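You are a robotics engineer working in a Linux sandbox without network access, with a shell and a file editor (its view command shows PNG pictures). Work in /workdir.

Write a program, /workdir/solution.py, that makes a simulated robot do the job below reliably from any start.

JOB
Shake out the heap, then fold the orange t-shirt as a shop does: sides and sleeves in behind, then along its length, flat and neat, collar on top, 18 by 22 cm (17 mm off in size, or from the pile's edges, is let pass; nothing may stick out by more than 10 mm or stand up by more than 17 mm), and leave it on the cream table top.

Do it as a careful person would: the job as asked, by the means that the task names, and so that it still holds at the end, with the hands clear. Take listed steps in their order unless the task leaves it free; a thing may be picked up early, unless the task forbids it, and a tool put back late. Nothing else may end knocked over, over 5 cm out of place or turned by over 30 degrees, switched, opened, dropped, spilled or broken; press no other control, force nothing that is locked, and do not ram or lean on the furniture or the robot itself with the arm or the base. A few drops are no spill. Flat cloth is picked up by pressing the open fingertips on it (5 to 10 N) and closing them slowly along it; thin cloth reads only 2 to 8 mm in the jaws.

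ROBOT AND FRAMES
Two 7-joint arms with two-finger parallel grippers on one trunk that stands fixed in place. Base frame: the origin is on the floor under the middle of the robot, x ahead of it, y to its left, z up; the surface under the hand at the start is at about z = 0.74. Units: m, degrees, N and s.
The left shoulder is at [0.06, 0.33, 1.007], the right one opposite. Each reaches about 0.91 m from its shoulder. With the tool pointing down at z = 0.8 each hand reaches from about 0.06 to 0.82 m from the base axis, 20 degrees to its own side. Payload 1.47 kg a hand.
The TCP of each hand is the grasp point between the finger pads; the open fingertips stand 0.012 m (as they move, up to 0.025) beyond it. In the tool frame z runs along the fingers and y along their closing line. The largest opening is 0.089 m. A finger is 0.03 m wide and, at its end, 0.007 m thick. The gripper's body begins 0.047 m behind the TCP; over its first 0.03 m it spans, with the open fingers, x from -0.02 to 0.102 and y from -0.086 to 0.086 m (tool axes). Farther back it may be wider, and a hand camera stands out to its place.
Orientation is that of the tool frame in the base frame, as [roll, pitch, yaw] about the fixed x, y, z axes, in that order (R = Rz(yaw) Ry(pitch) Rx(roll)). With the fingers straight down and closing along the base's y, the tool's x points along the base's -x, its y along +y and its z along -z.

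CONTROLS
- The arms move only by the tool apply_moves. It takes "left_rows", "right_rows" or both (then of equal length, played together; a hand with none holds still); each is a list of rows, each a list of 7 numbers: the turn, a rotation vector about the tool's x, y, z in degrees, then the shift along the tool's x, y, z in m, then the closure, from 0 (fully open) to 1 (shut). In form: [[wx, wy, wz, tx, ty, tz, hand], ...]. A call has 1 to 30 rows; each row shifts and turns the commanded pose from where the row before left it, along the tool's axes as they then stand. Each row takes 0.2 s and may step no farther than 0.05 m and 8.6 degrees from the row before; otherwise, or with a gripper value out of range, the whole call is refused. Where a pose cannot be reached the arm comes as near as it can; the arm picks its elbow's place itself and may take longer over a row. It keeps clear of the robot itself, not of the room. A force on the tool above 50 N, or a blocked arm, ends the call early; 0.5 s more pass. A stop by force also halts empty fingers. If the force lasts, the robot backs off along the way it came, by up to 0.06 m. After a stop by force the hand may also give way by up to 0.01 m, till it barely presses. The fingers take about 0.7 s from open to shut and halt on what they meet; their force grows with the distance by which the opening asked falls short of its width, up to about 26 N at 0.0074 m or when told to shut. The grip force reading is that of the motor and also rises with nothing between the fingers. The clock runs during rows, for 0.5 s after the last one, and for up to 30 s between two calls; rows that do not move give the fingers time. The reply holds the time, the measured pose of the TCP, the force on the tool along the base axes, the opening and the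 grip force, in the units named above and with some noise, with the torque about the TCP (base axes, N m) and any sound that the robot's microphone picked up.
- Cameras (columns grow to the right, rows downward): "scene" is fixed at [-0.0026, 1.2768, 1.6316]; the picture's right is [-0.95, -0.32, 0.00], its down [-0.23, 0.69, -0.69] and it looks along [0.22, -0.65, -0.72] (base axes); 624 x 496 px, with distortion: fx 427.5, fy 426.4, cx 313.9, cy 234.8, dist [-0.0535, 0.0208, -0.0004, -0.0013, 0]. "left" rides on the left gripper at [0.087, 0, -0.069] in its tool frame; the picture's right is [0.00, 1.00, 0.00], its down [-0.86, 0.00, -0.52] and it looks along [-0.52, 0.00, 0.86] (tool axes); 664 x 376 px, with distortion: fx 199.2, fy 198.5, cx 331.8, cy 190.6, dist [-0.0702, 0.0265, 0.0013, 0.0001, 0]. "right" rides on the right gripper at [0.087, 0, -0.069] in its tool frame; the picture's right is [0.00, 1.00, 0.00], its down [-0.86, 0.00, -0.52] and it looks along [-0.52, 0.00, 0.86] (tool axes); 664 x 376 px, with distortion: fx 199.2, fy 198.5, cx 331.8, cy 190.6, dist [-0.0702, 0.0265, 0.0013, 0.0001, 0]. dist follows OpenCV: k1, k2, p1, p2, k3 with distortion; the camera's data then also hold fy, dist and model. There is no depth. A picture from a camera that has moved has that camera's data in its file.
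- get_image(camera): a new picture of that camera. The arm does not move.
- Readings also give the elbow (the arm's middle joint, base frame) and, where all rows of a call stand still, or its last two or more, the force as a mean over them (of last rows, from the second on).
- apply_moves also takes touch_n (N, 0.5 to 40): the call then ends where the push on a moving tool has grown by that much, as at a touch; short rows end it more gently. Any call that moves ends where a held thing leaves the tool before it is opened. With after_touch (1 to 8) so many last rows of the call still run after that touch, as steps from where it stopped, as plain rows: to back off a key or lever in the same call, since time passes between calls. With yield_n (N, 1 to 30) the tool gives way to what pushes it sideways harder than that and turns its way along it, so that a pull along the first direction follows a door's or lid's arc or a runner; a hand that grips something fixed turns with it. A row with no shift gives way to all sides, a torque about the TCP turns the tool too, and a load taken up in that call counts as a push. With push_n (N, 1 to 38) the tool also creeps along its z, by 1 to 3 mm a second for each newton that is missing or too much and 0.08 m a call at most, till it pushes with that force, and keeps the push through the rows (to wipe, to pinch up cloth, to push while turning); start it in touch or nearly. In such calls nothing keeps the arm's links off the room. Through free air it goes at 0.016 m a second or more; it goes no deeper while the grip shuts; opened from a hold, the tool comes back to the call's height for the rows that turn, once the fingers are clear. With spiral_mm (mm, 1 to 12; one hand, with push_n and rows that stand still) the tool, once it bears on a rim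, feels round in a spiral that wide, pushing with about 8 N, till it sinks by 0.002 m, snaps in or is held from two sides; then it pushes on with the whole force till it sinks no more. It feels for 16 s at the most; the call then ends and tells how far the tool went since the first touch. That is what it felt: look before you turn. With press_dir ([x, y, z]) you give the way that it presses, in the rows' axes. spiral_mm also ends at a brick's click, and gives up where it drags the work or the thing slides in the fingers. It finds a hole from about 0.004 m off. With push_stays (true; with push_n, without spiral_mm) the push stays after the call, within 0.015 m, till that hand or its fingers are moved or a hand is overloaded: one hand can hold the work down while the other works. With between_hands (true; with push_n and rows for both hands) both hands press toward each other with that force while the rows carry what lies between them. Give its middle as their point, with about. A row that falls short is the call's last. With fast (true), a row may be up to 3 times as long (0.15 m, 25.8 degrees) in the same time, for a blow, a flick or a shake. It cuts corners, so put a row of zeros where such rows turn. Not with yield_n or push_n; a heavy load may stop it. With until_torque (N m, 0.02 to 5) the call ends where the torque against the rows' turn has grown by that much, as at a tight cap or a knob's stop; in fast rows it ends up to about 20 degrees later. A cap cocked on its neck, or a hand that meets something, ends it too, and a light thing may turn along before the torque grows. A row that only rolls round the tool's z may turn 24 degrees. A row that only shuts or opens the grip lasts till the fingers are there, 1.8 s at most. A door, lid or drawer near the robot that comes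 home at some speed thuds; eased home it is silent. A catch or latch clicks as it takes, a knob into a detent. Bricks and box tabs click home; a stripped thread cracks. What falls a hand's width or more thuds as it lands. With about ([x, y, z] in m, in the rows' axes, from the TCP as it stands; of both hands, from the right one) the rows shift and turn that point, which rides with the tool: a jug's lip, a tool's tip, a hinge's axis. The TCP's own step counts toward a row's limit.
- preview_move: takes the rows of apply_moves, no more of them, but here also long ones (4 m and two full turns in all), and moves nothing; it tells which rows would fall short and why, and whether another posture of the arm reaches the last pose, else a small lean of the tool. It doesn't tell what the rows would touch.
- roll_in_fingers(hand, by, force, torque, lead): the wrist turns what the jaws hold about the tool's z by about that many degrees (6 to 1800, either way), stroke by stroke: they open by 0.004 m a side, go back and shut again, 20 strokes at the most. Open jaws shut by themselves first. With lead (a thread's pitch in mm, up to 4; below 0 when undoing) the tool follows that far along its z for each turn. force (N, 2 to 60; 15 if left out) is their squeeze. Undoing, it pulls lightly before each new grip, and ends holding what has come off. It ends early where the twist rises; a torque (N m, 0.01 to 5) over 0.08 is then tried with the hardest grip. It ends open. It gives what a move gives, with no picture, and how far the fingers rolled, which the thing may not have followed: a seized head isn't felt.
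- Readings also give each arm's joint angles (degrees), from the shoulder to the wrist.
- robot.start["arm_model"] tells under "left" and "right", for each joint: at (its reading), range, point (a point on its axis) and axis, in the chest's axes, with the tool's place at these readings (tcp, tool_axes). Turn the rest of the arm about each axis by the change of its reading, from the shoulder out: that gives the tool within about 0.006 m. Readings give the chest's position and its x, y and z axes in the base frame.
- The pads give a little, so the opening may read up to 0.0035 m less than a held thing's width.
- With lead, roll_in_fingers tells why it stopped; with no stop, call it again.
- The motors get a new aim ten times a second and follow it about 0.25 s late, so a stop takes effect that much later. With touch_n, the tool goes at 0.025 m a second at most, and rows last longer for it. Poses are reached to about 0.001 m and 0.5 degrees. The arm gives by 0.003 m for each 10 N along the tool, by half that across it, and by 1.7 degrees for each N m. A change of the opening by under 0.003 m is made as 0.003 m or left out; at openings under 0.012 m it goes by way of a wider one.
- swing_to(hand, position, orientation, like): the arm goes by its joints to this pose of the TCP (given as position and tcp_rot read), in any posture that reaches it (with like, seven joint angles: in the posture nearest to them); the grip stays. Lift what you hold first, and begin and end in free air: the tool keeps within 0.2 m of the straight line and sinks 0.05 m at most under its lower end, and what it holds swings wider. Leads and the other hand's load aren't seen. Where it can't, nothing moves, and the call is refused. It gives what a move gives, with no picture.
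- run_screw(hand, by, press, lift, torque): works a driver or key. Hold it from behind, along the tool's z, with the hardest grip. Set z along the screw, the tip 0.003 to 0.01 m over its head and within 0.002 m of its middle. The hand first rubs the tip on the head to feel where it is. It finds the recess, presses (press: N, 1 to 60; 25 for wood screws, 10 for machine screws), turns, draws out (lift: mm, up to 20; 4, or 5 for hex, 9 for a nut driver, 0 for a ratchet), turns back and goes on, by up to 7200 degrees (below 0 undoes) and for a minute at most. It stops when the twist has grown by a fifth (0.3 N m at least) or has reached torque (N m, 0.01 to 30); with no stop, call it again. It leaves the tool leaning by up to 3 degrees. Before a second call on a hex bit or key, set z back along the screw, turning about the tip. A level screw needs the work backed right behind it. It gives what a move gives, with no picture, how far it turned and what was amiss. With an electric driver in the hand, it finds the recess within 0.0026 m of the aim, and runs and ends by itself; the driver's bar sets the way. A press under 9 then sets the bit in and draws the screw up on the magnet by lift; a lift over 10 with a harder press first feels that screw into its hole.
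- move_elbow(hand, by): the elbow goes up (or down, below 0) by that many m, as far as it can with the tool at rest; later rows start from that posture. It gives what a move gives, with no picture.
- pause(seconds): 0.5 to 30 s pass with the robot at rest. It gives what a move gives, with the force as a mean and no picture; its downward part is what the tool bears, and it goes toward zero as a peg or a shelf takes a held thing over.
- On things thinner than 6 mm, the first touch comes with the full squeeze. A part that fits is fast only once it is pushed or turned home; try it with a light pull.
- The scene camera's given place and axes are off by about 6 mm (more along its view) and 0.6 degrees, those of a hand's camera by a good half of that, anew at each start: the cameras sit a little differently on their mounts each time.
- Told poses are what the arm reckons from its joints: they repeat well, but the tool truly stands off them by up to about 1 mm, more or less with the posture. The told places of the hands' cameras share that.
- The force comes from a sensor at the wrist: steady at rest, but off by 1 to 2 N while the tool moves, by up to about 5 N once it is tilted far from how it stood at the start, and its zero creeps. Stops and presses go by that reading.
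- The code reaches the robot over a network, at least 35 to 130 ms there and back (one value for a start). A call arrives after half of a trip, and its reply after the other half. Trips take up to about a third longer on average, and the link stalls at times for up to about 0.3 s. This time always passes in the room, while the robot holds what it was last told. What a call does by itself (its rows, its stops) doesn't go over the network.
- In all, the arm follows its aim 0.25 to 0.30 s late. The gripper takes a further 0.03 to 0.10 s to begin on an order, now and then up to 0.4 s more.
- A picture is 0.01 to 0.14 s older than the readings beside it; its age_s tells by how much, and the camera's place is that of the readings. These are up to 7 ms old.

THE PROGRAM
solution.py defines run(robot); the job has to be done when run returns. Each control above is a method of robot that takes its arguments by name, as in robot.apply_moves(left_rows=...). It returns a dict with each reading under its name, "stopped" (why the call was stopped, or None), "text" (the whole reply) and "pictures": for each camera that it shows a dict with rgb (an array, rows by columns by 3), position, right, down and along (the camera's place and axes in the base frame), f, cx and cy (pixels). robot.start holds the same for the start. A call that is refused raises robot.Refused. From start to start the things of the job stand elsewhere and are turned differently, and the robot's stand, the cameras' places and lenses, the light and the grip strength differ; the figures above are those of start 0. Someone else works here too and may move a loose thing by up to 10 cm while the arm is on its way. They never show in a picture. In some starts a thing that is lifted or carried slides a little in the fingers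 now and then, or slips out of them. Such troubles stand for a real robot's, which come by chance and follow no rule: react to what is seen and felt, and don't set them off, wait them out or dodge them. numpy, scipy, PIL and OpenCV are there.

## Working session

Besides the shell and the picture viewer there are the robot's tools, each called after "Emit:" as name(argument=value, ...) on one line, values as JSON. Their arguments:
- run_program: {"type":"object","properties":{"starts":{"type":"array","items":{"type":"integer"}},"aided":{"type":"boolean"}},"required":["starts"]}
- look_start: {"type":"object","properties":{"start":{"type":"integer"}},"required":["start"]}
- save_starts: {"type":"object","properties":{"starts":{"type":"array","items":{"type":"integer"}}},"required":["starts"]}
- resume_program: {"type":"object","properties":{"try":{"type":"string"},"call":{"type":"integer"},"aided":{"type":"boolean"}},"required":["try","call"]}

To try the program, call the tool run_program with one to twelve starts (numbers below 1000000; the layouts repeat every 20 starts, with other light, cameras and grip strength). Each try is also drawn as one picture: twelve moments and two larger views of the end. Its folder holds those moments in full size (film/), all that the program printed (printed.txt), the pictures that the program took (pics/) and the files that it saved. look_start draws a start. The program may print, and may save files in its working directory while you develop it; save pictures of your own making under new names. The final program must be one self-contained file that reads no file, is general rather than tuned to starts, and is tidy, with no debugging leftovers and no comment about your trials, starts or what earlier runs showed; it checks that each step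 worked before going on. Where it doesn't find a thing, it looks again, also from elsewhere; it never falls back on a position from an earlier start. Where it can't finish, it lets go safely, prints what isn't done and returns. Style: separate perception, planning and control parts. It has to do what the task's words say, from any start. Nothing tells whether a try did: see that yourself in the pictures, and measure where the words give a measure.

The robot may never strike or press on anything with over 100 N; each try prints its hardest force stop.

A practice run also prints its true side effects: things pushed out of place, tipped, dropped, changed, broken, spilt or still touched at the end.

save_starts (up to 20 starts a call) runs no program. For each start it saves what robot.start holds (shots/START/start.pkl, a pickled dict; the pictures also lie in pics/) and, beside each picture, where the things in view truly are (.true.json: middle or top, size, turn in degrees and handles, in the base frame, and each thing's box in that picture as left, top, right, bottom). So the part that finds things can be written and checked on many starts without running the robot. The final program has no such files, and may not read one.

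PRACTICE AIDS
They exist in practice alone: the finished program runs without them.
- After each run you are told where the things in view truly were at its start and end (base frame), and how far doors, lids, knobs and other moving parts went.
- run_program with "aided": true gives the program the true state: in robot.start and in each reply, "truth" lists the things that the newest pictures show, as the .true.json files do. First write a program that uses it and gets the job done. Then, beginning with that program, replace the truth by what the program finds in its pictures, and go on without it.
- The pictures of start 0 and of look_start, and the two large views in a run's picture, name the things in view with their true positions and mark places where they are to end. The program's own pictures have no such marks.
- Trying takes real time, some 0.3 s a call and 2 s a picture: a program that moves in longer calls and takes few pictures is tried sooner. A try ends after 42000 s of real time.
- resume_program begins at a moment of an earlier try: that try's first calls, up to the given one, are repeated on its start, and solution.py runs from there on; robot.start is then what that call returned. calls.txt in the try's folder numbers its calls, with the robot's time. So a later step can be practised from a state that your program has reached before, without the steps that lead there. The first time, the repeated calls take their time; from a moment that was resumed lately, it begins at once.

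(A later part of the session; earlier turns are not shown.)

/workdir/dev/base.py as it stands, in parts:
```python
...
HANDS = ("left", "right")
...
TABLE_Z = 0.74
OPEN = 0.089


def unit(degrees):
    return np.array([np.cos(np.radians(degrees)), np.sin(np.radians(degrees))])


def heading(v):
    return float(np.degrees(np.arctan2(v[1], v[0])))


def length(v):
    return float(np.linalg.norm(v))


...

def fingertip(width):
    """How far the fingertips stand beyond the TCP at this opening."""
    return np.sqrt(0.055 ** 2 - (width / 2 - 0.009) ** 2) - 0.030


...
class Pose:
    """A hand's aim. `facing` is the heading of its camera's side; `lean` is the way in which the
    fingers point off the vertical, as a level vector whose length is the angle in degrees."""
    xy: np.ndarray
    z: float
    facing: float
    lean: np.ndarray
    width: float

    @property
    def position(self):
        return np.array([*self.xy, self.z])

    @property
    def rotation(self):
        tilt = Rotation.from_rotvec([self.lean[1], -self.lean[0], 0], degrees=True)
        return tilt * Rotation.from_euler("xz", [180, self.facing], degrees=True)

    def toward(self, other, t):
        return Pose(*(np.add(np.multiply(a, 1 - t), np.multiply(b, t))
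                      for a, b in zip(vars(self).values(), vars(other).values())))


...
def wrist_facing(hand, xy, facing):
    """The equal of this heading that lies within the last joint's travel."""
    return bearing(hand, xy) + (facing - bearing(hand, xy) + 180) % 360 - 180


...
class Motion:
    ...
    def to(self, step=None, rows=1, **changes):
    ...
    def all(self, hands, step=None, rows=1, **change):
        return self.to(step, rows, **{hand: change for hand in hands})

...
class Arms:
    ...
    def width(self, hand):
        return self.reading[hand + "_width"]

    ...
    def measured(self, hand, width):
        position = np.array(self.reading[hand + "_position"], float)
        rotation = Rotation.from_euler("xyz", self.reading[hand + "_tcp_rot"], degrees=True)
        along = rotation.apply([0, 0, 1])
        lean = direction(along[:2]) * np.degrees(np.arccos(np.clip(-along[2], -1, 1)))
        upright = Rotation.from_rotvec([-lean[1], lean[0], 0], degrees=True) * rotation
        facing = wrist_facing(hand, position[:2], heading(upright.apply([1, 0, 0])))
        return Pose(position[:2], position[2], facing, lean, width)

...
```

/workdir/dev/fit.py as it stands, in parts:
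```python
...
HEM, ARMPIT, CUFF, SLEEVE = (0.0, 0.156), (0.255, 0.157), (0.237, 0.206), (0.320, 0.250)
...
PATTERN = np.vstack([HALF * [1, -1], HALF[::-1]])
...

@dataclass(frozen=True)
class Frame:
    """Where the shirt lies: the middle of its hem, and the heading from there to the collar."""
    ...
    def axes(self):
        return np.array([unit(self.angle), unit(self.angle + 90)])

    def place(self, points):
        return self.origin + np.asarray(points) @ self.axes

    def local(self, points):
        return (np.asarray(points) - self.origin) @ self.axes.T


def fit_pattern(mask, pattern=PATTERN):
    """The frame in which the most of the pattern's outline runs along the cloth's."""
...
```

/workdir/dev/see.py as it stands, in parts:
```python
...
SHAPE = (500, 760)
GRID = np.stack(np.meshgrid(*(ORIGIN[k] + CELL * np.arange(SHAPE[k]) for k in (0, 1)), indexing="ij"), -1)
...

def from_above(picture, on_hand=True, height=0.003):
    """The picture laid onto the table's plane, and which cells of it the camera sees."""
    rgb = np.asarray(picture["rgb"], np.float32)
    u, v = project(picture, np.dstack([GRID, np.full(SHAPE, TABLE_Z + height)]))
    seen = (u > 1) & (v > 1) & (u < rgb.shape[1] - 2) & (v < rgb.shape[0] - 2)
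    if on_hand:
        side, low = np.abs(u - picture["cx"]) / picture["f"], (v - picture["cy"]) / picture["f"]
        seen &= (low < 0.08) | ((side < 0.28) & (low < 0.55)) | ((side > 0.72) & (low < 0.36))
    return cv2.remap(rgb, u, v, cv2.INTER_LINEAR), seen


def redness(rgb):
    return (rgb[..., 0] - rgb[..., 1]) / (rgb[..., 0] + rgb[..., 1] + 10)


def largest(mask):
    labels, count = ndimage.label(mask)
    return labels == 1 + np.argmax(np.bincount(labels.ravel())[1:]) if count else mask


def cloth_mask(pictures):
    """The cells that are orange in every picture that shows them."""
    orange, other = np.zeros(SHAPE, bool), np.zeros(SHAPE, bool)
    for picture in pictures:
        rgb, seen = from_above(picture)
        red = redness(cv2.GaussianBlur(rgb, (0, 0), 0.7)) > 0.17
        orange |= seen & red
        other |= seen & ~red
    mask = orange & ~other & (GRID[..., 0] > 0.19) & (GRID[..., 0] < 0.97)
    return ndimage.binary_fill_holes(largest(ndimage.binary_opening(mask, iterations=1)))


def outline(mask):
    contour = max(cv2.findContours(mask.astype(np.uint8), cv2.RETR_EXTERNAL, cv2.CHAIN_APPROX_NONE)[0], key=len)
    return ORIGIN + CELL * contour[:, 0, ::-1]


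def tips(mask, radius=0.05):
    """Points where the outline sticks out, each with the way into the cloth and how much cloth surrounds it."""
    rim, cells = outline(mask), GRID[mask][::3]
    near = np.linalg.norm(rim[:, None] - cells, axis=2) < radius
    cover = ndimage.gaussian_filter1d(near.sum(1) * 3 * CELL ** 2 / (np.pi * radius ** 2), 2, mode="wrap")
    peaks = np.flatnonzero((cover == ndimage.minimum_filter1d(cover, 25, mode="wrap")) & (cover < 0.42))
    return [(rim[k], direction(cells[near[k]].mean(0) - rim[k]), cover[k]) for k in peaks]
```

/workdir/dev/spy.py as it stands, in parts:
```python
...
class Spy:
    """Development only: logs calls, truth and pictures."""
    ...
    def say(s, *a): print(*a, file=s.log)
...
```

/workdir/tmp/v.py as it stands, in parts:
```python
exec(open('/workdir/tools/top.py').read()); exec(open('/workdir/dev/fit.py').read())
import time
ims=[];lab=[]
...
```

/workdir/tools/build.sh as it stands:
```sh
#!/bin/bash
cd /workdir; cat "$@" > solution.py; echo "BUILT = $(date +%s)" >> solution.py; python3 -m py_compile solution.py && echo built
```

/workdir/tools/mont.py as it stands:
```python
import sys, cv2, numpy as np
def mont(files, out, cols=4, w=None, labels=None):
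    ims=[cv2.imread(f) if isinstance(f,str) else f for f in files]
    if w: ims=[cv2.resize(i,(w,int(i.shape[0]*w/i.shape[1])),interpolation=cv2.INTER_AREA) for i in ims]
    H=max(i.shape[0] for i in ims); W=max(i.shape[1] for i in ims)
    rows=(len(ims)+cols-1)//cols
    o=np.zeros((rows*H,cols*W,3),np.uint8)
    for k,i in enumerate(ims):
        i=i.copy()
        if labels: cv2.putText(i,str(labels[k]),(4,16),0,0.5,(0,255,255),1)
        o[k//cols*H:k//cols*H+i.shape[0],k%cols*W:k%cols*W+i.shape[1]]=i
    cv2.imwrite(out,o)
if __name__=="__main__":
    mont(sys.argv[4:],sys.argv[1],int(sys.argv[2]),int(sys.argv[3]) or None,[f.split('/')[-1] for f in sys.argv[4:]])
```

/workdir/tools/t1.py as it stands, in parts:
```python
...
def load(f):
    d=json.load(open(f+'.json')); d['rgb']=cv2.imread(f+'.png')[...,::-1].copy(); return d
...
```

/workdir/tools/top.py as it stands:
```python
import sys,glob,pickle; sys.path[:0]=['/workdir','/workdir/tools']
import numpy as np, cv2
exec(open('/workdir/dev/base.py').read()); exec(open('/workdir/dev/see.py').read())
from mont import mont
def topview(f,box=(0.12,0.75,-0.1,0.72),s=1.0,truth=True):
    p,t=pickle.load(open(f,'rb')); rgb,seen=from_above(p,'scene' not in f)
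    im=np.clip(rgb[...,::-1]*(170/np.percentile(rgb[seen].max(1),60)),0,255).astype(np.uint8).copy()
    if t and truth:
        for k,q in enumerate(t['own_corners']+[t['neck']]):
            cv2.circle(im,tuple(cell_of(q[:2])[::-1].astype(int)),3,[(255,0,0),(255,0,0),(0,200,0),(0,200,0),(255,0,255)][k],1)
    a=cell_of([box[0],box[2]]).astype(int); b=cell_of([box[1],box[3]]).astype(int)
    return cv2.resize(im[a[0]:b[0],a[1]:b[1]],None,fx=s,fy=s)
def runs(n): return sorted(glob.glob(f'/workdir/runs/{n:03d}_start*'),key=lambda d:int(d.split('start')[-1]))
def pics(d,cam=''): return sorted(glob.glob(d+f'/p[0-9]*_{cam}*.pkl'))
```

View /workdir/tmp/m.png

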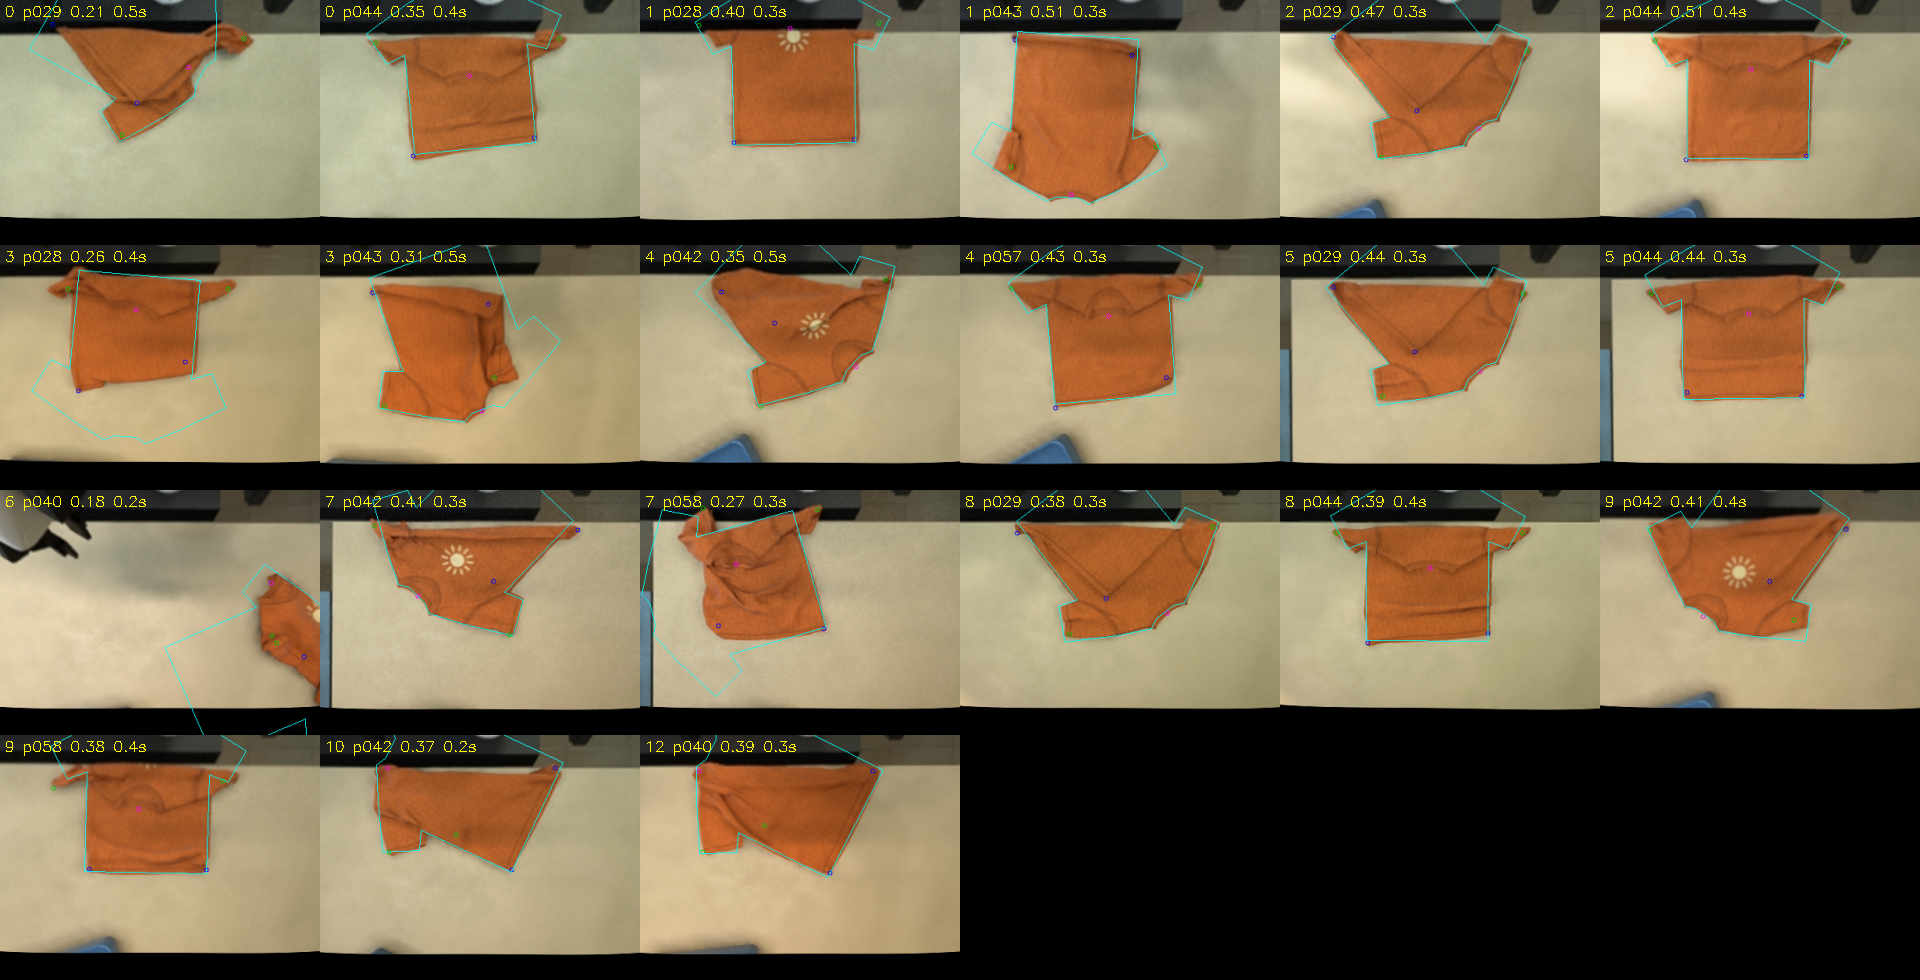

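```bash
cd /workdir; python3 - <<'E'
s=open('dev/base.py').read()
s=s.replace('''OPEN = 0.089
''','''OPEN = 0.089
FINGERTIP = 0.0243
''')
a=s.index('def fingertip'); b=s.index('@dataclass')
s=s[:a]+s[b:]
s=s.replace('''    """A hand's aim. `facing` is the heading of its camera's side; `lean` is the way in which the
    fingers point off the vertical, as a level vector whose length is the angle in degrees."""''',
'''    """A hand's aim: the place of its shut fingertips, with `z` above the table. `facing` is the heading
    of its camera's side; `lean` is the way in which the fingers point off the vertical, as a level
    vector whose length is the angle in degrees."""''')
s=s.replace('''        return np.array([*self.xy, self.z])
''','''        return np.array([*self.xy, TABLE_Z + self.z]) - self.rotation.apply([0, 0, FINGERTIP])
''')
s=s.replace('''        return Pose(position[:2], position[2], facing, lean, width)''','''        tip = position + FINGERTIP * along
        return Pose(tip[:2], tip[2] - TABLE_Z, facing, lean, width)''')
open('dev/base.py','w').write(s)
s=open('dev/see.py').read()
a=s.index('def cloth_mask'); b=s.index('def outline')
s=s[:a]+'''def cloth_mask(pictures, height=0.003):
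    """The cells that the pictures show as orange, taken over all that see them."""
    orange, views = np.zeros(SHAPE), np.zeros(SHAPE)
    for picture in pictures:
        rgb, seen = from_above(picture, height)
        weight = np.minimum(ndimage.distance_transform_edt(seen), 10)
        orange += weight * ndimage.gaussian_filter(1.0 * (redness(rgb) > 0.17), 1.5)
        views += weight
    mask = (orange > views / 2) & (GRID[..., 0] > 0.19) & (GRID[..., 0] < 0.97)
    return ndimage.binary_fill_holes(largest(ndimage.binary_opening(mask)))


'''+s[b:]
s=s.replace('def from_above(picture, on_hand=True, height=0.003):','def from_above(picture, height=0.003, on_hand=True):')
open('dev/see.py','w').write(s)
s=open('tools/top.py').read()
s=s.replace("from_above(p,'scene' not in f)","from_above(p,0.003,'scene' not in f)").replace("from mont","exec(open('/workdir/dev/fit.py').read())\nfrom mont")
open('tools/top.py','w').write(s)
E
cat > dev/act.py <<'E'


GAPE = 0.05
PARK = dict(left=dict(xy=(0.35, 0.72), z=0.3, lean=(0, 0), width=OPEN),
            right=dict(xy=(0.3, -0.25), z=0.3, lean=(0, 0), width=OPEN))


@dataclass(frozen=True)
class Grip:
    """A place on the cloth's edge, the way from it into the cloth, and how much of that is taken."""
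    edge: np.ndarray
    inward: np.ndarray
    bite: float = 0.03

    @property
    def point(self):
        return self.edge + self.bite * self.inward


def look(arms, hand, centre, facing, height=0.45):
    facing = wrist_facing(hand, centre, facing)
    arms.motion(True).to(**{hand: dict(xy=np.asarray(centre) - 0.05 * unit(facing), z=height - 0.11, facing=facing,
                                       lean=10 * unit(facing), width=OPEN)}).run()
    return arms.picture(hand)


def survey(arms, centre, height=0.52):
    if length(arms.aim["right"].xy - PARK["right"]["xy"]) > 0.02:
        arms.motion(True).to(right=PARK["right"]).run()
    return [look(arms, "left", centre + 0.03 * unit(facing), facing, height) for facing in (-90, 90)]


def hover(arms, grips, facing):
    motion = arms.motion(True)
    goals = {}
    for hand, grip in grips.items():
        side = heading(grip.inward) + 90
        side = facing + (side - facing + 90) % 180 - 90
        goals[hand] = dict(xy=grip.point - GAPE / 2 * grip.inward, z=0.12, facing=side, lean=(0, 0), width=GAPE)
    for hand, goal in goals.items():
        motion.to(**{hand: goal})
    return motion.run()


def pinch(arms, grips, facing):
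    hover(arms, grips, facing)
    arms.motion().all(grips, z=0.003).run()
    arms.motion().all(grips, rows=2).to(rows=4, **{hand: dict(xy=grip.point, width=0) for hand, grip in grips.items()}
                                        ).all(grips, turn=0.7).all(grips, turn=-0.7).run(push_n=7)
    return all(arms.width(hand) > 0.0015 for hand in grips)


def release(motion, hands, away, sweep=0.035):
    motion.all(hands, by=(*(0.018 * away), 0), width=0.04, rows=2).all(hands, turn=0.7).all(hands, turn=-0.7)
    motion.all(hands, by=(*(sweep * away), 0), rows=2)
    return motion.all(hands, by=(*(0.01 * away), 0.04)).all(hands, by=(0, 0, 0.07))


def shake(arms, hands):
    motion = arms.motion(True)
    for _ in range(2):
        motion.all(hands, by=(0.12, 0, 0)).all(hands).all(hands, by=(-0.12, 0, 0)).all(hands)
    motion.run()


def lay_side(arms, span, drop=0.44, tilt=0.0, shaking=False, drag=0.02):
    ends = dict(right=np.array([0.255, 0.15]), left=np.array([0.255, 0.15 + span]))
    turn = (90 - heading(arms.aim["left"].xy - arms.aim["right"].xy) + 180) % 360 - 180
    rise = dict(right=-tilt / 2, left=tilt / 2)
    motion = arms.motion().all(HANDS, by=(0, 0, 0.10))
    motion.to(**{h: dict(xy=ends[h] + (0.27, 0), z=drop + 0.02 + rise[h], turn=turn) for h in HANDS})
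    if shaking:
        motion.run()
        shake(arms, HANDS)
        motion = arms.motion()
    motion.to(**{h: dict(xy=ends[h] + (drop + drag, 0), z=drop + 0.01 + rise[h]) for h in HANDS}).run()
    arms.picture("scene")
    motion = arms.motion().to(**{h: dict(xy=ends[h] + (drag + 0.02, 0), z=0.03, lean=(0, 0)) for h in HANDS})
    motion.to(rows=2, **{h: dict(xy=ends[h], z=0.006) for h in HANDS})
    release(motion, HANDS, np.array([-1, 0])).run()


def fold(arms, grips, targets, heights, facing, lift=0.8, steps=10):
    if not pinch(arms, grips, facing):
        return False
    motion = arms.motion()
    for t in np.linspace(0, np.pi, steps + 1)[1:]:
        share = (1 - np.cos(t)) / 2
        motion.to(**{h: dict(xy=g.point + share * (targets[h] - g.point),
                             z=heights[h] * min(1, 2 * t / np.pi) + lift * np.sin(t) * length(targets[h] - g.point) / 2)
                     for h, g in grips.items()})
    motion.run()
    arms.picture("scene")
    release(arms.motion(), grips, next(iter(grips.values())).inward).run()
    return True


def side_grips(frame, side, bite=0.03):
    inward = -side * frame.axes[1]
    return dict(left=Grip(frame.place(np.multiply(SLEEVE, [1, side]) - [0.005, 0]), inward, bite),
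                right=Grip(frame.place(np.multiply(HEM, [1, side]) + [0.014, 0]), inward, bite))


def fold_side(arms, frame, side, second, crease=0.088, **options):
    grips = side_grips(frame, side)
    targets = {h: frame.place(frame.local(g.point) * [1, -1] + [0, 2 * side * crease]) for h, g in grips.items()}
    return fold(arms, grips, targets, dict(right=0.010, left=0.016 if second else 0.011), frame.angle, **options)
E
cat > dev/exp5.py <<'E'


def seen(a, spy, centre=(0.46, 0.29)):
    pics = survey(a, np.array(centre)); a.picture('scene')
    mask = cloth_mask(pics); frame, score = fit_pattern(mask)
    spy.say('fit', frame, round(score, 2))
    return mask, frame, score

def snap(grips, mask, reach=0.04):
    out = {}
    for h, g in grips.items():
        near = min(tips(mask), key=lambda t: length(t[0]-g.edge))
        miss = length(near[0]-g.edge)
        out[h] = replace(g, edge=near[0]+(0.014 if h == 'right' else -0.005)*FRAME.axes[0]) if 0.022 < miss < 0.06 else g
    return out

def body(spy, P):
    global FRAME
    a = Arms(spy)
    mask, FRAME, score = seen(a, spy, (0.40, 0.3))
    side = max((-1, 1), key=lambda s: FRAME.place(np.multiply(SLEEVE, [1, s]))[0])
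    for k in range(2):
        grips = snap(side_grips(FRAME, side), mask); spy.say(grips)
        pinch(a, grips, FRAME.angle)
        lay_side(a, 0.305, tilt=P['tilt'], shaking=P['shake'])
        mask, FRAME, score = seen(a, spy)
        side = -1

def run(robot):
    no = int(os.getcwd().split('/')[-1][:3])
    spy = Spy(robot, 75*60); P = [dict(tilt=0, shake=False), dict(tilt=0.04, shake=True)][no % 2]; spy.say(P, time.time())
    try: body(spy, P)
    except TimeoutError: spy.say('timeout')
E
tools/build.sh dev/base.py dev/see.py dev/fit.py dev/act.py dev/spy.py dev/exp5.py
cat > tools/dry.py <<'E'
"""Dry run of solution.py with canned pictures: python3 tools/dry.py pkl [pkl...] (each survey takes the next)."""
import sys, os, pickle, numpy as np
sys.path[:0]=['/workdir','/workdir/tools']
from fake import Fake
files=[os.path.abspath(f) for f in sys.argv[2:]]
os.makedirs('/workdir/tmp/001_start2',exist_ok=True); os.chdir('/workdir/tmp/001_start2')
import solution
class F(Fake):
    k=0
    def get_image(s,camera):
        d=dict(s.cur); p=pickle.load(open(files[min(s.k,len(files)-1)],'rb'))[0]; d['pictures']={camera:p}
        if camera!='scene': s.k+=1
        return d
solution.run(F(2,ik=sys.argv[1]=='ik')); print(open('log.txt').read())
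E
python3 tools/dry.py no runs/006_start2/p029_left.pkl | cut -c1-200
```

```text
built
{'tilt': 0.04, 'shake': True} 1798532050.1829958
1 apply 2r 0/1.0 t1.0 r[0.3, -0.25, 1.064] F[0.0, 0.0, 0.0] w89.0  
2 apply 14r 0/3.4 t4.4 l[0.4, 0.324, 1.174] F[0.0, 0.0, 0.0] w89.0  
3 pic left [[0.663, 0.384, 0.741], [0.591, 0.375, 0.741], [0.534, 0.477, 0.741], [0.639, 0.302, 0.741]] [0.5, 0.401, 0.745] 0.851 0.2
4 apply 9r 0/2.4 t6.8 l[0.4, 0.276, 1.174] F[0.0, 0.0, 0.0] w89.0  
5 pic left [[0.663, 0.384, 0.741], [0.591, 0.375, 0.741], [0.534, 0.477, 0.741], [0.639, 0.302, 0.741]] [0.5, 0.401, 0.745] 0.851 0.2
6 pic scene [[0.663, 0.384, 0.741], [0.591, 0.375, 0.741], [0.534, 0.477, 0.741], [0.639, 0.302, 0.741]] [0.5, 0.401, 0.745] 0.851 0.2
fit Frame(origin=array([0.12321542, 0.1470677 ]), angle=38.07540139899231) 0.47
{'left': Grip(edge=array([0.52535787, 0.1445276 ]), inward=array([-0.61669797,  0.78719986]), bite=0.03), 'right': Grip(edge=array([0.2304411, 0.0328983]), inward=array([-0.61669797,  0.78719986]), bi
7 apply 10r 0/2.6 t9.4 l[0.522, 0.148, 0.884] F[0.0, 0.0, 0.0] w50.0 r[0.227, 0.037, 0.884] F[0.0, 0.0, 0.0] w50.0  
8 apply 3r 0/1.2 t10.6 l[0.522, 0.148, 0.767] F[0.0, 0.0, 0.0] w50.0 r[0.227, 0.037, 0.767] F[0.0, 0.0, 0.0] w50.0  
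9 apply 8r 0/2.2 t12.8 l[0.507, 0.168, 0.767] F[0.0, 0.0, 0.0] w4.0 r[0.212, 0.056, 0.767] F[0.0, 0.0, 0.0] w4.0  
10 apply 14r 0/3.4 t16.2 l[0.524, 0.455, 1.244] F[0.0, 0.0, 0.0] w4.0 r[0.518, 0.143, 1.202] F[0.0, 0.0, 0.0] w4.0  
11 apply 8r 0/2.2 t18.4 l[0.516, 0.453, 1.243] F[0.0, 0.0, 0.0] w4.0 r[0.514, 0.14, 1.199] F[0.0, 0.0, 0.0] w4.0  
12 apply 5r 0/1.6 t20.0 l[0.703, 0.452, 1.231] F[0.0, 0.0, 0.0] w4.0 r[0.701, 0.138, 1.185] F[0.0, 0.0, 0.0] w4.0  
13 pic scene [[0.663, 0.384, 0.741], [0.591, 0.375, 0.741], [0.534, 0.477, 0.741], [0.639, 0.302, 0.741]] [0.5, 0.401, 0.745] 0.851 0.2
14 apply 25r 0/5.6 t25.6 l[0.192, 0.455, 0.88] F[0.0, 0.0, 0.0] w40.0 r[0.192, 0.15, 0.88] F[0.0, 0.0, 0.0] w40.0  
15 apply 4r 0/1.4 t27.0 r[0.3, -0.25, 1.064] F[0.0, 0.0, 0.0] w89.0  
16 apply 10r 0/2.6 t29.6 l[0.46, 0.314, 1.174] F[0.0, 0.0, 0.0] w89.0  
17 pic left [[0.663, 0.384, 0.741], [0.591, 0.375, 0.741], [0.534, 0.477, 0.741], [0.639, 0.302, 0.741]] [0.5, 0.401, 0.745] 0.851 0.2
18 apply 9r 0/2.4 t32.0 l[0.46, 0.266, 1.174] F[0.0, 0.0, 0.0] w89.0  
19 pic left [[0.663, 0.384, 0.741], [0.591, 0.375, 0.741], [0.534, 0.477, 0.741], [0.639, 0.302, 0.741]] [0.5, 0.401, 0.745] 0.851 0.2
20 pic scene [[0.663, 0.384, 0.741], [0.591, 0.375, 0.741], [0.534, 0.477, 0.741], [0.639, 0.302, 0.741]] [0.5, 0.401, 0.745] 0.851 0.2
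fit Frame(origin=array([0.12321542, 0.1470677 ]), angle=38.07540139899231) 0.47
{'left': Grip(edge=array([0.52535787, 0.1445276 ]), inward=array([-0.61669797,  0.78719986]), bite=0.03), 'right': Grip(edge=array([0.2304411, 0.0328983]), inward=array([-0.61669797,  0.78719986]), bi
21 apply 7r 0/2.0 t34.0 l[0.522, 0.148, 0.884] F[0.0, 0.0, 0.0] w50.0 r[0.227, 0.037, 0.884] F[0.0, 0.0, 0.0] w50.0  
22 apply 3r 0/1.2 t35.2 l[0.522, 0.148, 0.767] F[0.0, 0.0, 0.0] w50.0 r[0.227, 0.037, 0.767] F[0.0, 0.0, 0.0] w50.0  
23 apply 8r 0/2.2 t37.4 l[0.507, 0.168, 0.767] F[0.0, 0.0, 0.0] w4.0 r[0.212, 0.056, 0.767] F[0.0, 0.0, 0.0] w4.0  
24 apply 14r 0/3.4 t40.8 l[0.524, 0.455, 1.244] F[0.0, 0.0, 0.0] w4.0 r[0.518, 0.143, 1.202] F[0.0, 0.0, 0.0] w4.0  
25 apply 8r 0/2.2 t43.0 l[0.516, 0.453, 1.243] F[0.0, 0.0, 0.0] w4.0 r[0.514, 0.14, 1.199] F[0.0, 0.0, 0.0] w4.0  
26 apply 5r 0/1.6 t44.6 l[0.703, 0.452, 1.231] F[0.0, 0.0, 0.0] w4.0 r[0.701, 0.138, 1.185] F[0.0, 0.0, 0.0] w4.0  
27 pic scene [[0.663, 0.384, 0.741], [0.591, 0.375, 0.741], [0.534, 0.477, 0.741], [0.639, 0.302, 0.741]] [0.5, 0.401, 0.745] 0.851 0.2
28 apply 25r 0/5.6 t50.2 l[0.192, 0.455, 0.88] F[0.0, 0.0, 0.0] w40.0 r[0.192, 0.15, 0.88] F[0.0, 0.0, 0.0] w40.0  
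29 apply 4r 0/1.4 t51.6 r[0.3, -0.25, 1.064] F[0.0, 0.0, 0.0] w89.0  
30 apply 10r 0/2.6 t54.2 l[0.46, 0.314, 1.174] F[0.0, 0.0, 0.0] w89.0  
31 pic left [[0.663, 0.384, 0.741], [0.591, 0.375, 0.741], [0.534, 0.477, 0.741], [0.639, 0.302, 0.741]] [0.5, 0.401, 0.745] 0.851 0.2
32 apply 9r 0/2.4 t56.6 l[0.46, 0.266, 1.174] F[0.0, 0.0, 0.0] w89.0  
33 pic left [[0.663, 0.384, 0.741], [0.591, 0.375, 0.741], [0.534, 0.477, 0.741], [0.639, 0.302, 0.741]] [0.5, 0.401, 0.745] 0.851 0.2
34 pic scene [[0.663, 0.384, 0.741], [0.591, 0.375, 0.741], [0.534, 0.477, 0.741], [0.639, 0.302, 0.741]] [0.5, 0.401, 0.745] 0.851 0.2
fit Frame(origin=array([0.12321542, 0.1470677 ]), angle=38.07540139899231) 0.47
```

```bash
cd /workdir; sed -i 's/np.array(\[0.255, 0.15\]), left=np.array(\[0.255, 0.15 + span\])/np.array([0.265, 0.15]), left=np.array([0.265, 0.15 + span])/; s/motion.all(hands, by=(\*(0.01 \* away), 0.04)).all(hands, by=(0, 0, 0.07))/motion.all(hands, by=(0, 0, 0.09))/' dev/act.py; tools/build.sh dev/base.py dev/see.py dev/fit.py dev/act.py dev/spy.py dev/exp5.py; grep -n "0.265\|0.09))" dev/act.py
```

```text
built
56:    return motion.all(hands, by=(0, 0, 0.09))
67:    ends = dict(right=np.array([0.265, 0.15]), left=np.array([0.265, 0.15 + span]))
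```

Emit:
resume_program(try="006_start2", call=30, aided=true)

```text
start 2: the program ran to its end; ended at 120 s after 33 calls; force stops 0; side effects: none; picture: runs/007_start2/film.png
truly, at the start (base frame, m): cream table top top [0.597, 0.378, 0.74], turned 90.0 degrees; orange t-shirt middle [0.584, 0.379, 0.772], its own corners (two of the hem, then the upper outer ends) [[0.663, 0.384, 0.741], [0.591, 0.375, 0.741], [0.534, 0.477, 0.741], [0.639, 0.302, 0.741]], the middle of its top edge [0.5, 0.401, 0.745], 20% lying open; shallow tiffin tin middle [0.487, -0.322, 0.763], turned 90.0 degrees; shallow tiffin tin middle [0.632, -0.322, 0.763], turned 90.0 degrees; laundry tub middle [0.77, 0.052, 0.775], turned -69.0 degrees
truly, at the end (base frame, m): cream table top top [0.597, 0.378, 0.74], turned 90.0 degrees; orange t-shirt middle [0.544, 0.428, 0.755], its own corners (two of the hem, then the upper outer ends) [[0.703, 0.44, 0.742], [0.626, 0.451, 0.771], [0.268, 0.451, 0.748], [0.718, 0.463, 0.749]], the middle of its top edge [0.517, 0.508, 0.742], 38% lying open; shallow tiffin tin middle [0.487, -0.322, 0.763], turned 90.0 degrees; shallow tiffin tin middle [0.487, -0.462, 0.763], turned 90.0 degrees
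```

Emit:
resume_program(try="006_start8", call=30, aided=true)

```text
start 8: the program ran to its end; ended at 111 s after 29 calls; force stops 0; side effects: none; picture: runs/008_start8/film.png
truly, at the start (base frame, m): cream table top top [0.597, 0.428, 0.74], turned 90.0 degrees; orange t-shirt middle [0.584, 0.429, 0.772], its own corners (two of the hem, then the upper outer ends) [[0.663, 0.433, 0.741], [0.591, 0.425, 0.741], [0.535, 0.527, 0.741], [0.639, 0.352, 0.741]], the middle of its top edge [0.5, 0.451, 0.745], 20% lying open; shallow tiffin tin middle [0.487, -0.272, 0.763], turned 90.0 degrees; shallow tiffin tin middle [0.632, -0.272, 0.763], turned 90.0 degrees
truly, at the end (base frame, m): cream table top top [0.597, 0.428, 0.74], turned 90.0 degrees; orange t-shirt middle [0.535, 0.44, 0.758], its own corners (two of the hem, then the upper outer ends) [[0.574, 0.381, 0.742], [0.631, 0.389, 0.794], [0.27, 0.452, 0.743], [0.566, 0.493, 0.745]], the middle of its top edge [0.514, 0.525, 0.742], 34% lying open; shallow tiffin tin middle [0.487, -0.272, 0.763], turned 90.0 degrees; shallow tiffin tin middle [0.487, -0.412, 0.763], turned 90.0 degrees
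```

```bash
cd /workdir; cut -c1-230 runs/007_start2/log.txt; head -1 runs/008_start8/log.txt; ls -la --time-style=full-iso runs/007_start2/log.txt runs/008_start8/log.txt; cat > tmp/v.py <<'E'
exec(open('/workdir/tools/top.py').read())
ims=[];lab=[]
for d in runs(7)+runs(8):
    for f in pics(d,'left')[1::2]:
        ims.append(topview(f,s=1.3)); lab.append(d.split('start')[-1]+' '+f.split('/')[-1][:4])
mont(ims,'tmp/m.png',3,None,lab)
E
python3 tmp/v.py
```

```text
{'tilt': 0.04, 'shake': True} 1798532944.519931
1 apply 5r 8/2.5 t54.3 l[0.401, 0.324, 1.174] F[-0.7, -0.4, -0.5] w88.8 
2 pic left [[0.213, 0.034, 0.742], [0.402, 0.249, 0.757], [0.248, 0.53, 0.743], [0.522, 0.159, 0.743]] [0.448, 0.407, 0.742] 0.763 0.71
3 apply 9r 6/2.5 t56.8 l[0.399, 0.276, 1.174] F[0.4, -0.3, -0.5] w88.8 
4 pic left [[0.213, 0.034, 0.742], [0.402, 0.249, 0.757], [0.248, 0.53, 0.743], [0.522, 0.159, 0.743]] [0.448, 0.407, 0.742] 0.763 0.71
5 pic scene [[0.213, 0.034, 0.742], [0.402, 0.249, 0.757], [0.248, 0.53, 0.743], [0.522, 0.159, 0.743]] [0.448, 0.407, 0.742] 0.763 0.71
fit Frame(origin=array([0.12095335, 0.14637982]), angle=38.07367643453533) 0.49
{'left': Grip(edge=array([0.52309572, 0.1438276 ]), inward=array([-0.61667427,  0.78721843]), bite=0.03), 'right': Grip(edge=array([0.20902106, 0.05063344]), inward=array([-0.61667427,  0.78721843]), bite=0.03)}
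6 apply 6r 8/3.3 t60.1 l[0.519, 0.146, 0.884] F[-0.4, 0.0, -0.4] w50.5 r[0.207, 0.054, 0.886] F[1.1, -0.1, 0.5] w49.5 
7 apply 3r 8/1.3 t61.4 l[0.521, 0.148, 0.768] F[-0.1, -0.5, -0.2] w50.5 r[0.204, 0.057, 0.767] F[0.2, -0.5, 0.3] w49.5 
8 apply 8r 50/2.2 t63.6 l[0.506, 0.166, 0.767] F[-1.0, -1.3, 9.7] w3.3 r[0.191, 0.075, 0.766] F[0.2, -1.5, 6.8] w4.0 
9 apply 14r 85/3.6 t67.2 l[0.534, 0.456, 1.24] F[0.0, 0.2, -0.5] w2.3 r[0.531, 0.142, 1.196] F[0.0, 0.1, 0.0] w4.0 
10 apply 8r 68/3.3 t70.5 l[0.527, 0.454, 1.238] F[0.1, -1.0, -0.1] w2.3 r[0.527, 0.138, 1.192] F[0.8, -1.2, 0.1] w4.0 
11 apply 5r 47/2.5 t73.0 l[0.713, 0.453, 1.231] F[-0.1, -0.5, -0.6] w2.3 r[0.709, 0.139, 1.184] F[1.1, -1.2, 0.5] w4.0 
12 pic scene [[0.737, 0.146, 1.163], [0.677, 0.209, 0.941], [0.703, 0.318, 0.754], [0.721, 0.465, 1.21]] [0.688, 0.467, 0.955] 1.22 0.14
13 apply 24r 114/6.4 t79.4 l[0.213, 0.456, 0.859] F[-0.1, 0.1, -0.5] w39.9 r[0.213, 0.149, 0.861] F[-0.2, -0.4, 0.3] w39.6 
14 apply 4r 5/1.5 t80.9 r[0.299, -0.251, 1.063] F[-0.3, -0.7, 0.1] w88.8 
15 apply 10r 8/2.6 t83.5 l[0.46, 0.315, 1.174] F[-0.3, 0.3, -0.4] w88.4 
16 pic left [[0.231, 0.141, 0.753], [0.389, 0.175, 0.741], [0.673, 0.249, 0.748], [0.264, 0.475, 0.748]] [0.519, 0.455, 0.742] 0.768 0.84
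17 apply 9r 7/2.6 t86.1 l[0.46, 0.266, 1.174] F[0.4, 0.1, -0.6] w88.4 
18 pic left [[0.231, 0.141, 0.753], [0.389, 0.175, 0.741], [0.673, 0.249, 0.748], [0.264, 0.475, 0.748]] [0.519, 0.455, 0.742] 0.768 0.84
19 pic scene [[0.231, 0.141, 0.753], [0.389, 0.175, 0.741], [0.673, 0.249, 0.748], [0.264, 0.475, 0.748]] [0.519, 0.455, 0.742] 0.768 0.84
fit Frame(origin=array([0.3306359 , 0.08121536]), angle=62.871712350626886) 0.43
{'left': Grip(edge=array([0.69676792, 0.24756542]), inward=array([-0.88998779,  0.45598436]), bite=0.03), 'right': Grip(edge=array([0.47585778, 0.02254163]), inward=array([-0.88998779,  0.45598436]), bite=0.03)}
20 apply 6r 11/4.5 t90.6 l[0.692, 0.249, 0.884] F[-0.2, 0.0, -0.5] w50.2 r[0.472, 0.025, 0.884] F[0.2, -0.3, 0.1] w49.5 
21 apply 3r 21/2.1 t92.7 l[0.693, 0.251, 0.768] F[0.0, -0.4, -0.3] w50.2 r[0.471, 0.024, 0.768] F[-0.2, -0.4, 0.3] w49.5 
22 apply 8r 41/2.2 t94.9 l[0.672, 0.261, 0.767] F[1.3, -0.4, 7.0] w2.3 r[0.451, 0.036, 0.764] F[2.2, -2.2, 7.6] w0.0 
23 apply 13r 64/4.0 t98.9 l[0.534, 0.454, 1.238] F[0.5, -0.4, -0.8] w2.3 r[0.528, 0.142, 1.197] F[0.7, -0.5, 0.6] w0.0 
24 apply 8r 52/3.4 t102.3 l[0.526, 0.453, 1.237] F[0.1, -0.5, -0.5] w2.3 r[0.523, 0.14, 1.194] F[0.7, -1.2, 0.5] w0.0 
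25 apply 5r 38/2.6 t104.9 l[0.713, 0.453, 1.233] F[-0.1, -0.5, -1.1] w2.3 r[0.71, 0.138, 1.185] F[1.1, -1.5, 0.7] w0.0 
26 pic scene [[0.756, 0.453, 0.742], [0.766, 0.478, 0.854], [0.725, 0.454, 1.212], [0.761, 0.484, 0.742]] [0.73, 0.526, 0.964] 1.221 0.11
27 apply 24r 86/6.3 t111.2 l[0.214, 0.453, 0.859] F[0.0, 0.0, -0.6] w40.3 r[0.212, 0.149, 0.86] F[0.2, 0.1, 0.2] w39.9 
28 apply 4r 7/2.2 t113.4 r[0.303, -0.25, 1.063] F[-0.1, -0.1, 0.3] w88.8 
29 apply 10r 9/3.5 t116.9 l[0.46, 0.316, 1.173] F[-0.8, -0.3, -0.4] w88.8 
30 pic left [[0.703, 0.44, 0.742], [0.626, 0.451, 0.771], [0.268, 0.451, 0.748], [0.718, 0.463, 0.749]] [0.517, 0.508, 0.742] 0.786 0.38
31 apply 9r 7/2.4 t119.3 l[0.46, 0.266, 1.174] F[0.2, -0.1, -0.3] w88.8 
32 pic left [[0.703, 0.44, 0.742], [0.626, 0.451, 0.771], [0.268, 0.451, 0.748], [0.718, 0.463, 0.749]] [0.517, 0.508, 0.742] 0.786 0.38
33 pic scene [[0.703, 0.44, 0.742], [0.626, 0.451, 0.771], [0.268, 0.451, 0.748], [0.718, 0.463, 0.749]] [0.517, 0.508, 0.742] 0.786 0.38
fit Frame(origin=array([0.46417164, 0.09737624]), angle=82.0208843149417) 0.19
{'tilt': 0, 'shake': False} 1798534748.623756
-rw-r--r-- 1 agent agent 4484 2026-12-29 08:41:56.984281707 +0000 runs/007_start2/log.txt
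-rw-r--r-- 1 agent agent 3992 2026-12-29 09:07:52.516211850 +0000 runs/008_start8/log.txt
```

View /workdir/tmp/m.png

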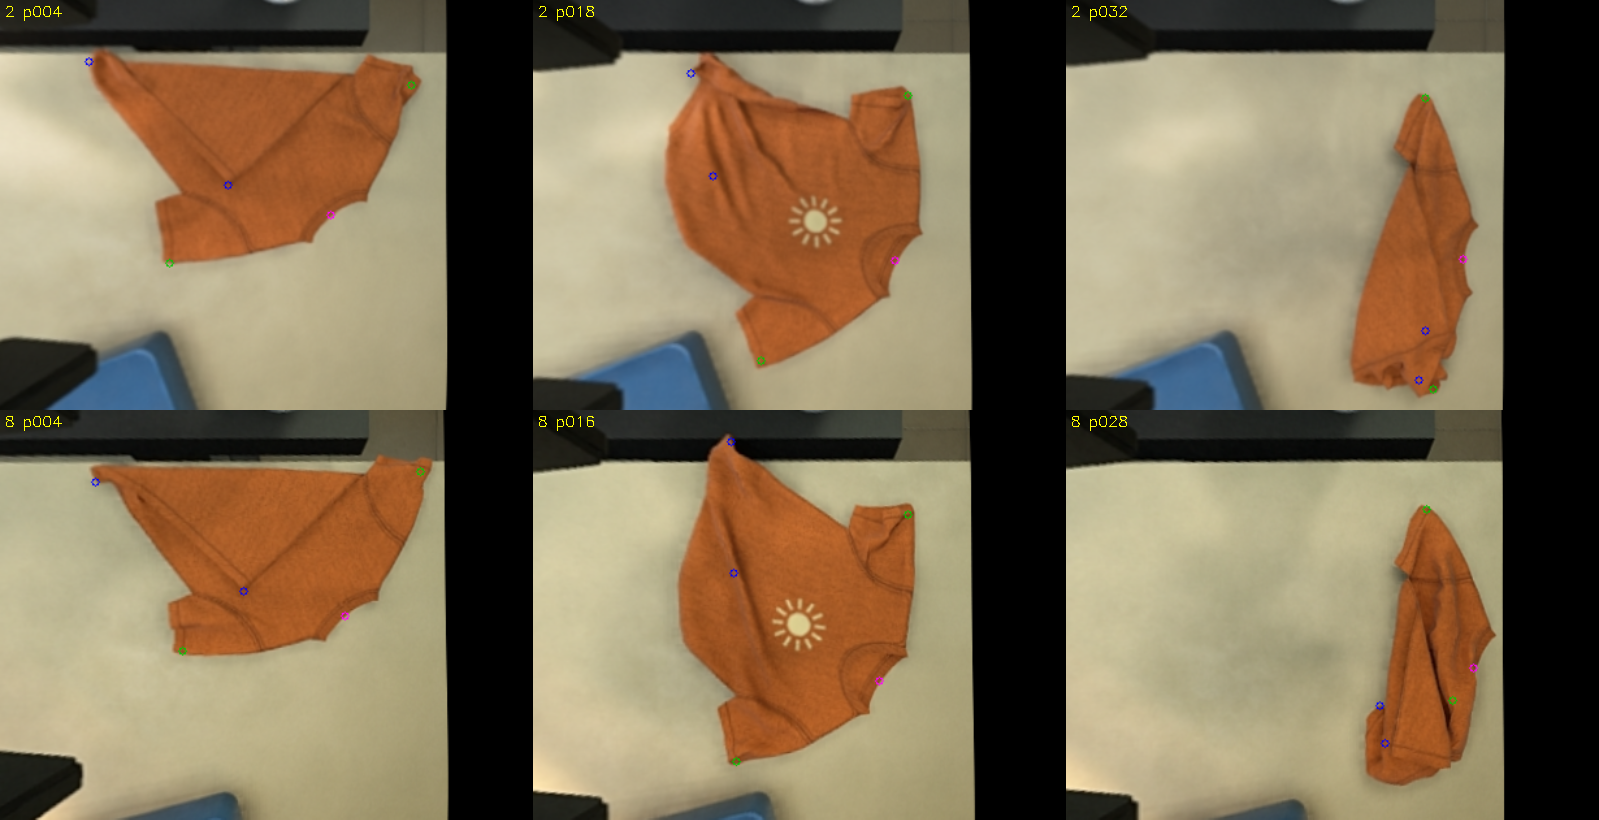

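```bash
cd /workdir; python3 - <<'E'
s=open('dev/act.py').read()
a=s.index('def shake'); b=s.index('def fold(')
s=s[:a]+'''def shake(arms, hands, way):
    motion = arms.motion(True)
    for _ in range(2):
        motion.all(hands, by=(*(0.12 * way), 0)).all(hands).all(hands, by=(*(-0.12 * way), 0)).all(hands)
    motion.run()


def lay(arms, frame, held, trail, shaking=True, drag=0.02, back=0.12, away=None):
    """Hangs the shirt from the `held` points so that `trail` points down, and lays it into `frame`."""
    ends = {h: frame.place(held[h]) for h in HANDS}
    depth = {h: ((PATTERN - held[h]) @ trail).max() for h in HANDS}
    way = trail @ frame.axes
    turn = (heading(ends["left"] - ends["right"]) - heading(arms.aim["left"].xy - arms.aim["right"].xy) + 180) % 360 - 180

    def stage(laid, ahead=0.0, above=0.0, **change):
        return {h: dict(xy=ends[h] + (max(depth[h] - laid, 0) + ahead) * way, z=max(depth[h] - laid, 0) + above, **change)
                for h in HANDS}

    arms.motion().all(HANDS, by=(0, 0, 0.10)).to(**stage(0, -back, 0.03, turn=turn)).run()
    arms.picture("scene")
    if shaking:
        shake(arms, HANDS, way)
    arms.motion().to(**stage(0, drag, 0.015)).run()
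    arms.picture("scene")
    motion = arms.motion()
    for laid in sorted(depth.values()):
        motion.to(**stage(laid, drag, 0.015, lean=(0, 0)))
    motion.to(rows=2, **stage(1, 0, 0.008))
    release(motion, HANDS, -way if away is None else away).run()


'''+s[b:]
s=s.replace('''def release(motion, hands, away, sweep=0.035):
    motion.all(hands, by=(*(0.018 * away), 0), width=0.04, rows=2).all(hands, turn=0.7).all(hands, turn=-0.7)
    motion.all(hands, by=(*(sweep * away), 0), rows=2)''','''def release(motion, hands, away, sweep=0.025):
    motion.all(hands, by=(*(0.018 * away), 0), width=0.04, rows=2).all(hands, turn=0.7).all(hands, turn=-0.7)
    motion.all(hands, by=(*(sweep * away), 0.004), rows=2)''')
open('dev/act.py','w').write(s)
E
cat > dev/exp5.py <<'E'


def seen(a, spy, centre=(0.46, 0.29)):
    pics = survey(a, np.array(centre)); a.picture('scene')
    mask = cloth_mask(pics); frame, score = fit_pattern(mask)
    spy.say('fit', frame, round(score, 2))
    return mask, frame, score

def body(spy, P):
    a = Arms(spy)
    mask = cloth_mask([look(a, 'left', (0.40, 0.3), 0, 0.5)]); frame, score = fit_pattern(mask)
    side = -1
    grips = side_grips(frame, side)
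    tip, inward, _ = min(tips(mask), key=lambda t: length(t[0]-grips['right'].edge))
    grips['right'] = Grip(tip, inward, 0.028)
    held = dict(right=np.array([0.02, 0.136]), left=np.array([0.315, 0.22]))
    if P['shoulder']:
        grips['left'] = Grip(frame.place([0.392, -0.13]), np.array([-0.87, 0.5]) @ frame.axes, 0.028)
        held['left'] = np.array([0.368, 0.116])
    spy.say(grips)
    pinch(a, grips, frame.angle+45*P['shoulder'])
    goal = Frame(np.array([0.385, 0.10]), 75.0)
    lay(a, goal, held, unit(-90-P['gamma']), away=goal.axes[1])
    seen(a, spy)

def run(robot):
    no = int(os.getcwd().split('/')[-1][:3])
    spy = Spy(robot, 75*60); P = [dict(gamma=15, shoulder=0), dict(gamma=15, shoulder=1), dict(gamma=3, shoulder=0)][no % 3]; spy.say(P, time.time())
    try: body(spy, P)
    except TimeoutError: spy.say('timeout')
E
tools/build.sh dev/base.py dev/see.py dev/fit.py dev/act.py dev/spy.py dev/exp5.py; python3 tools/dry.py no runs/006_start2/p029_left.pkl | cut -c1-200 | grep -v pic
```

```text
built
{'gamma': 15, 'shoulder': 1} 1798535792.9516513
1 apply 9r 0/2.4 t2.4 l[0.346, 0.3, 1.154] F[0.0, 0.0, 0.0] w89.0  
{'left': Grip(edge=array([0.5119685 , 0.28647733]), inward=array([-0.99321286, -0.1429273 ]), bite=0.028), 'right': Grip(edge=array([0.216, 0.036]), inward=array([0.59492256, 0.80378303]), bite=0.028)
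3 apply 8r 0/2.2 t4.6 l[0.509, 0.286, 0.884] F[0.0, 0.0, 0.0] w50.0 r[0.218, 0.038, 0.884] F[0.0, 0.0, 0.0] w50.0  
4 apply 3r 0/1.2 t5.8 l[0.509, 0.286, 0.767] F[0.0, 0.0, 0.0] w50.0 r[0.218, 0.038, 0.767] F[0.0, 0.0, 0.0] w50.0  
5 apply 8r 0/2.2 t8.0 l[0.484, 0.282, 0.767] F[0.0, 0.0, 0.0] w4.0 r[0.233, 0.058, 0.767] F[0.0, 0.0, 0.0] w4.0  
6 apply 11r 0/2.8 t10.8 l[0.581, 0.362, 1.16] F[0.0, 0.0, 0.0] w4.0 r[0.41, 0.067, 1.09] F[0.0, 0.0, 0.0] w4.0  
8 apply 8r 0/2.2 t13.0 l[0.576, 0.363, 1.16] F[0.0, 0.0, 0.0] w4.0 r[0.41, 0.067, 1.09] F[0.0, 0.0, 0.0] w4.0  
9 apply 4r 0/1.4 t14.4 l[0.696, 0.293, 1.144] F[0.0, 0.0, 0.0] w4.0 r[0.532, -0.003, 1.074] F[0.0, 0.0, 0.0] w4.0  
11 apply 23r 0/5.2 t19.6 l[0.327, 0.497, 0.866] F[0.0, 0.0, 0.0] w40.0 r[0.217, 0.166, 0.866] F[0.0, 0.0, 0.0] w40.0  
12 apply 4r 0/1.4 t21.0 r[0.3, -0.25, 1.064] F[0.0, 0.0, 0.0] w89.0  
13 apply 11r 0/2.8 t23.8 l[0.46, 0.314, 1.174] F[0.0, 0.0, 0.0] w89.0  
15 apply 9r 0/2.4 t26.2 l[0.46, 0.266, 1.174] F[0.0, 0.0, 0.0] w89.0  
fit Frame(origin=array([0.12321542, 0.1470677 ]), angle=38.07540139899231) 0.47
```

Emit:
resume_program(try="006_start2", call=30, aided=true)

```text
start 2: the program ran to its end; ended at 81 s after 17 calls; force stops 0; side effects: none; picture: runs/009_start2/film.png
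truly, at the start (base frame, m): cream table top top [0.597, 0.378, 0.74], turned 90.0 degrees; orange t-shirt middle [0.584, 0.379, 0.772], its own corners (two of the hem, then the upper outer ends) [[0.663, 0.384, 0.741], [0.591, 0.375, 0.741], [0.534, 0.477, 0.741], [0.639, 0.302, 0.741]], the middle of its top edge [0.5, 0.401, 0.745], 20% lying open; shallow tiffin tin middle [0.487, -0.322, 0.763], turned 90.0 degrees; shallow tiffin tin middle [0.632, -0.322, 0.763], turned 90.0 degrees; laundry tub middle [0.77, 0.052, 0.775], turned -69.0 degrees
truly, at the end (base frame, m): cream table top top [0.597, 0.378, 0.74], turned 90.0 degrees; orange t-shirt middle [0.418, 0.284, 0.748], its own corners (two of the hem, then the upper outer ends) [[0.238, 0.151, 0.759], [0.419, 0.047, 0.742], [0.621, 0.307, 0.746], [0.256, 0.478, 0.747]], the middle of its top edge [0.451, 0.317, 0.742], 68% lying open; shallow tiffin tin middle [0.487, -0.322, 0.763], turned 90.0 degrees; shallow tiffin tin middle [0.487, -0.462, 0.763], turned 90.0 degrees
```

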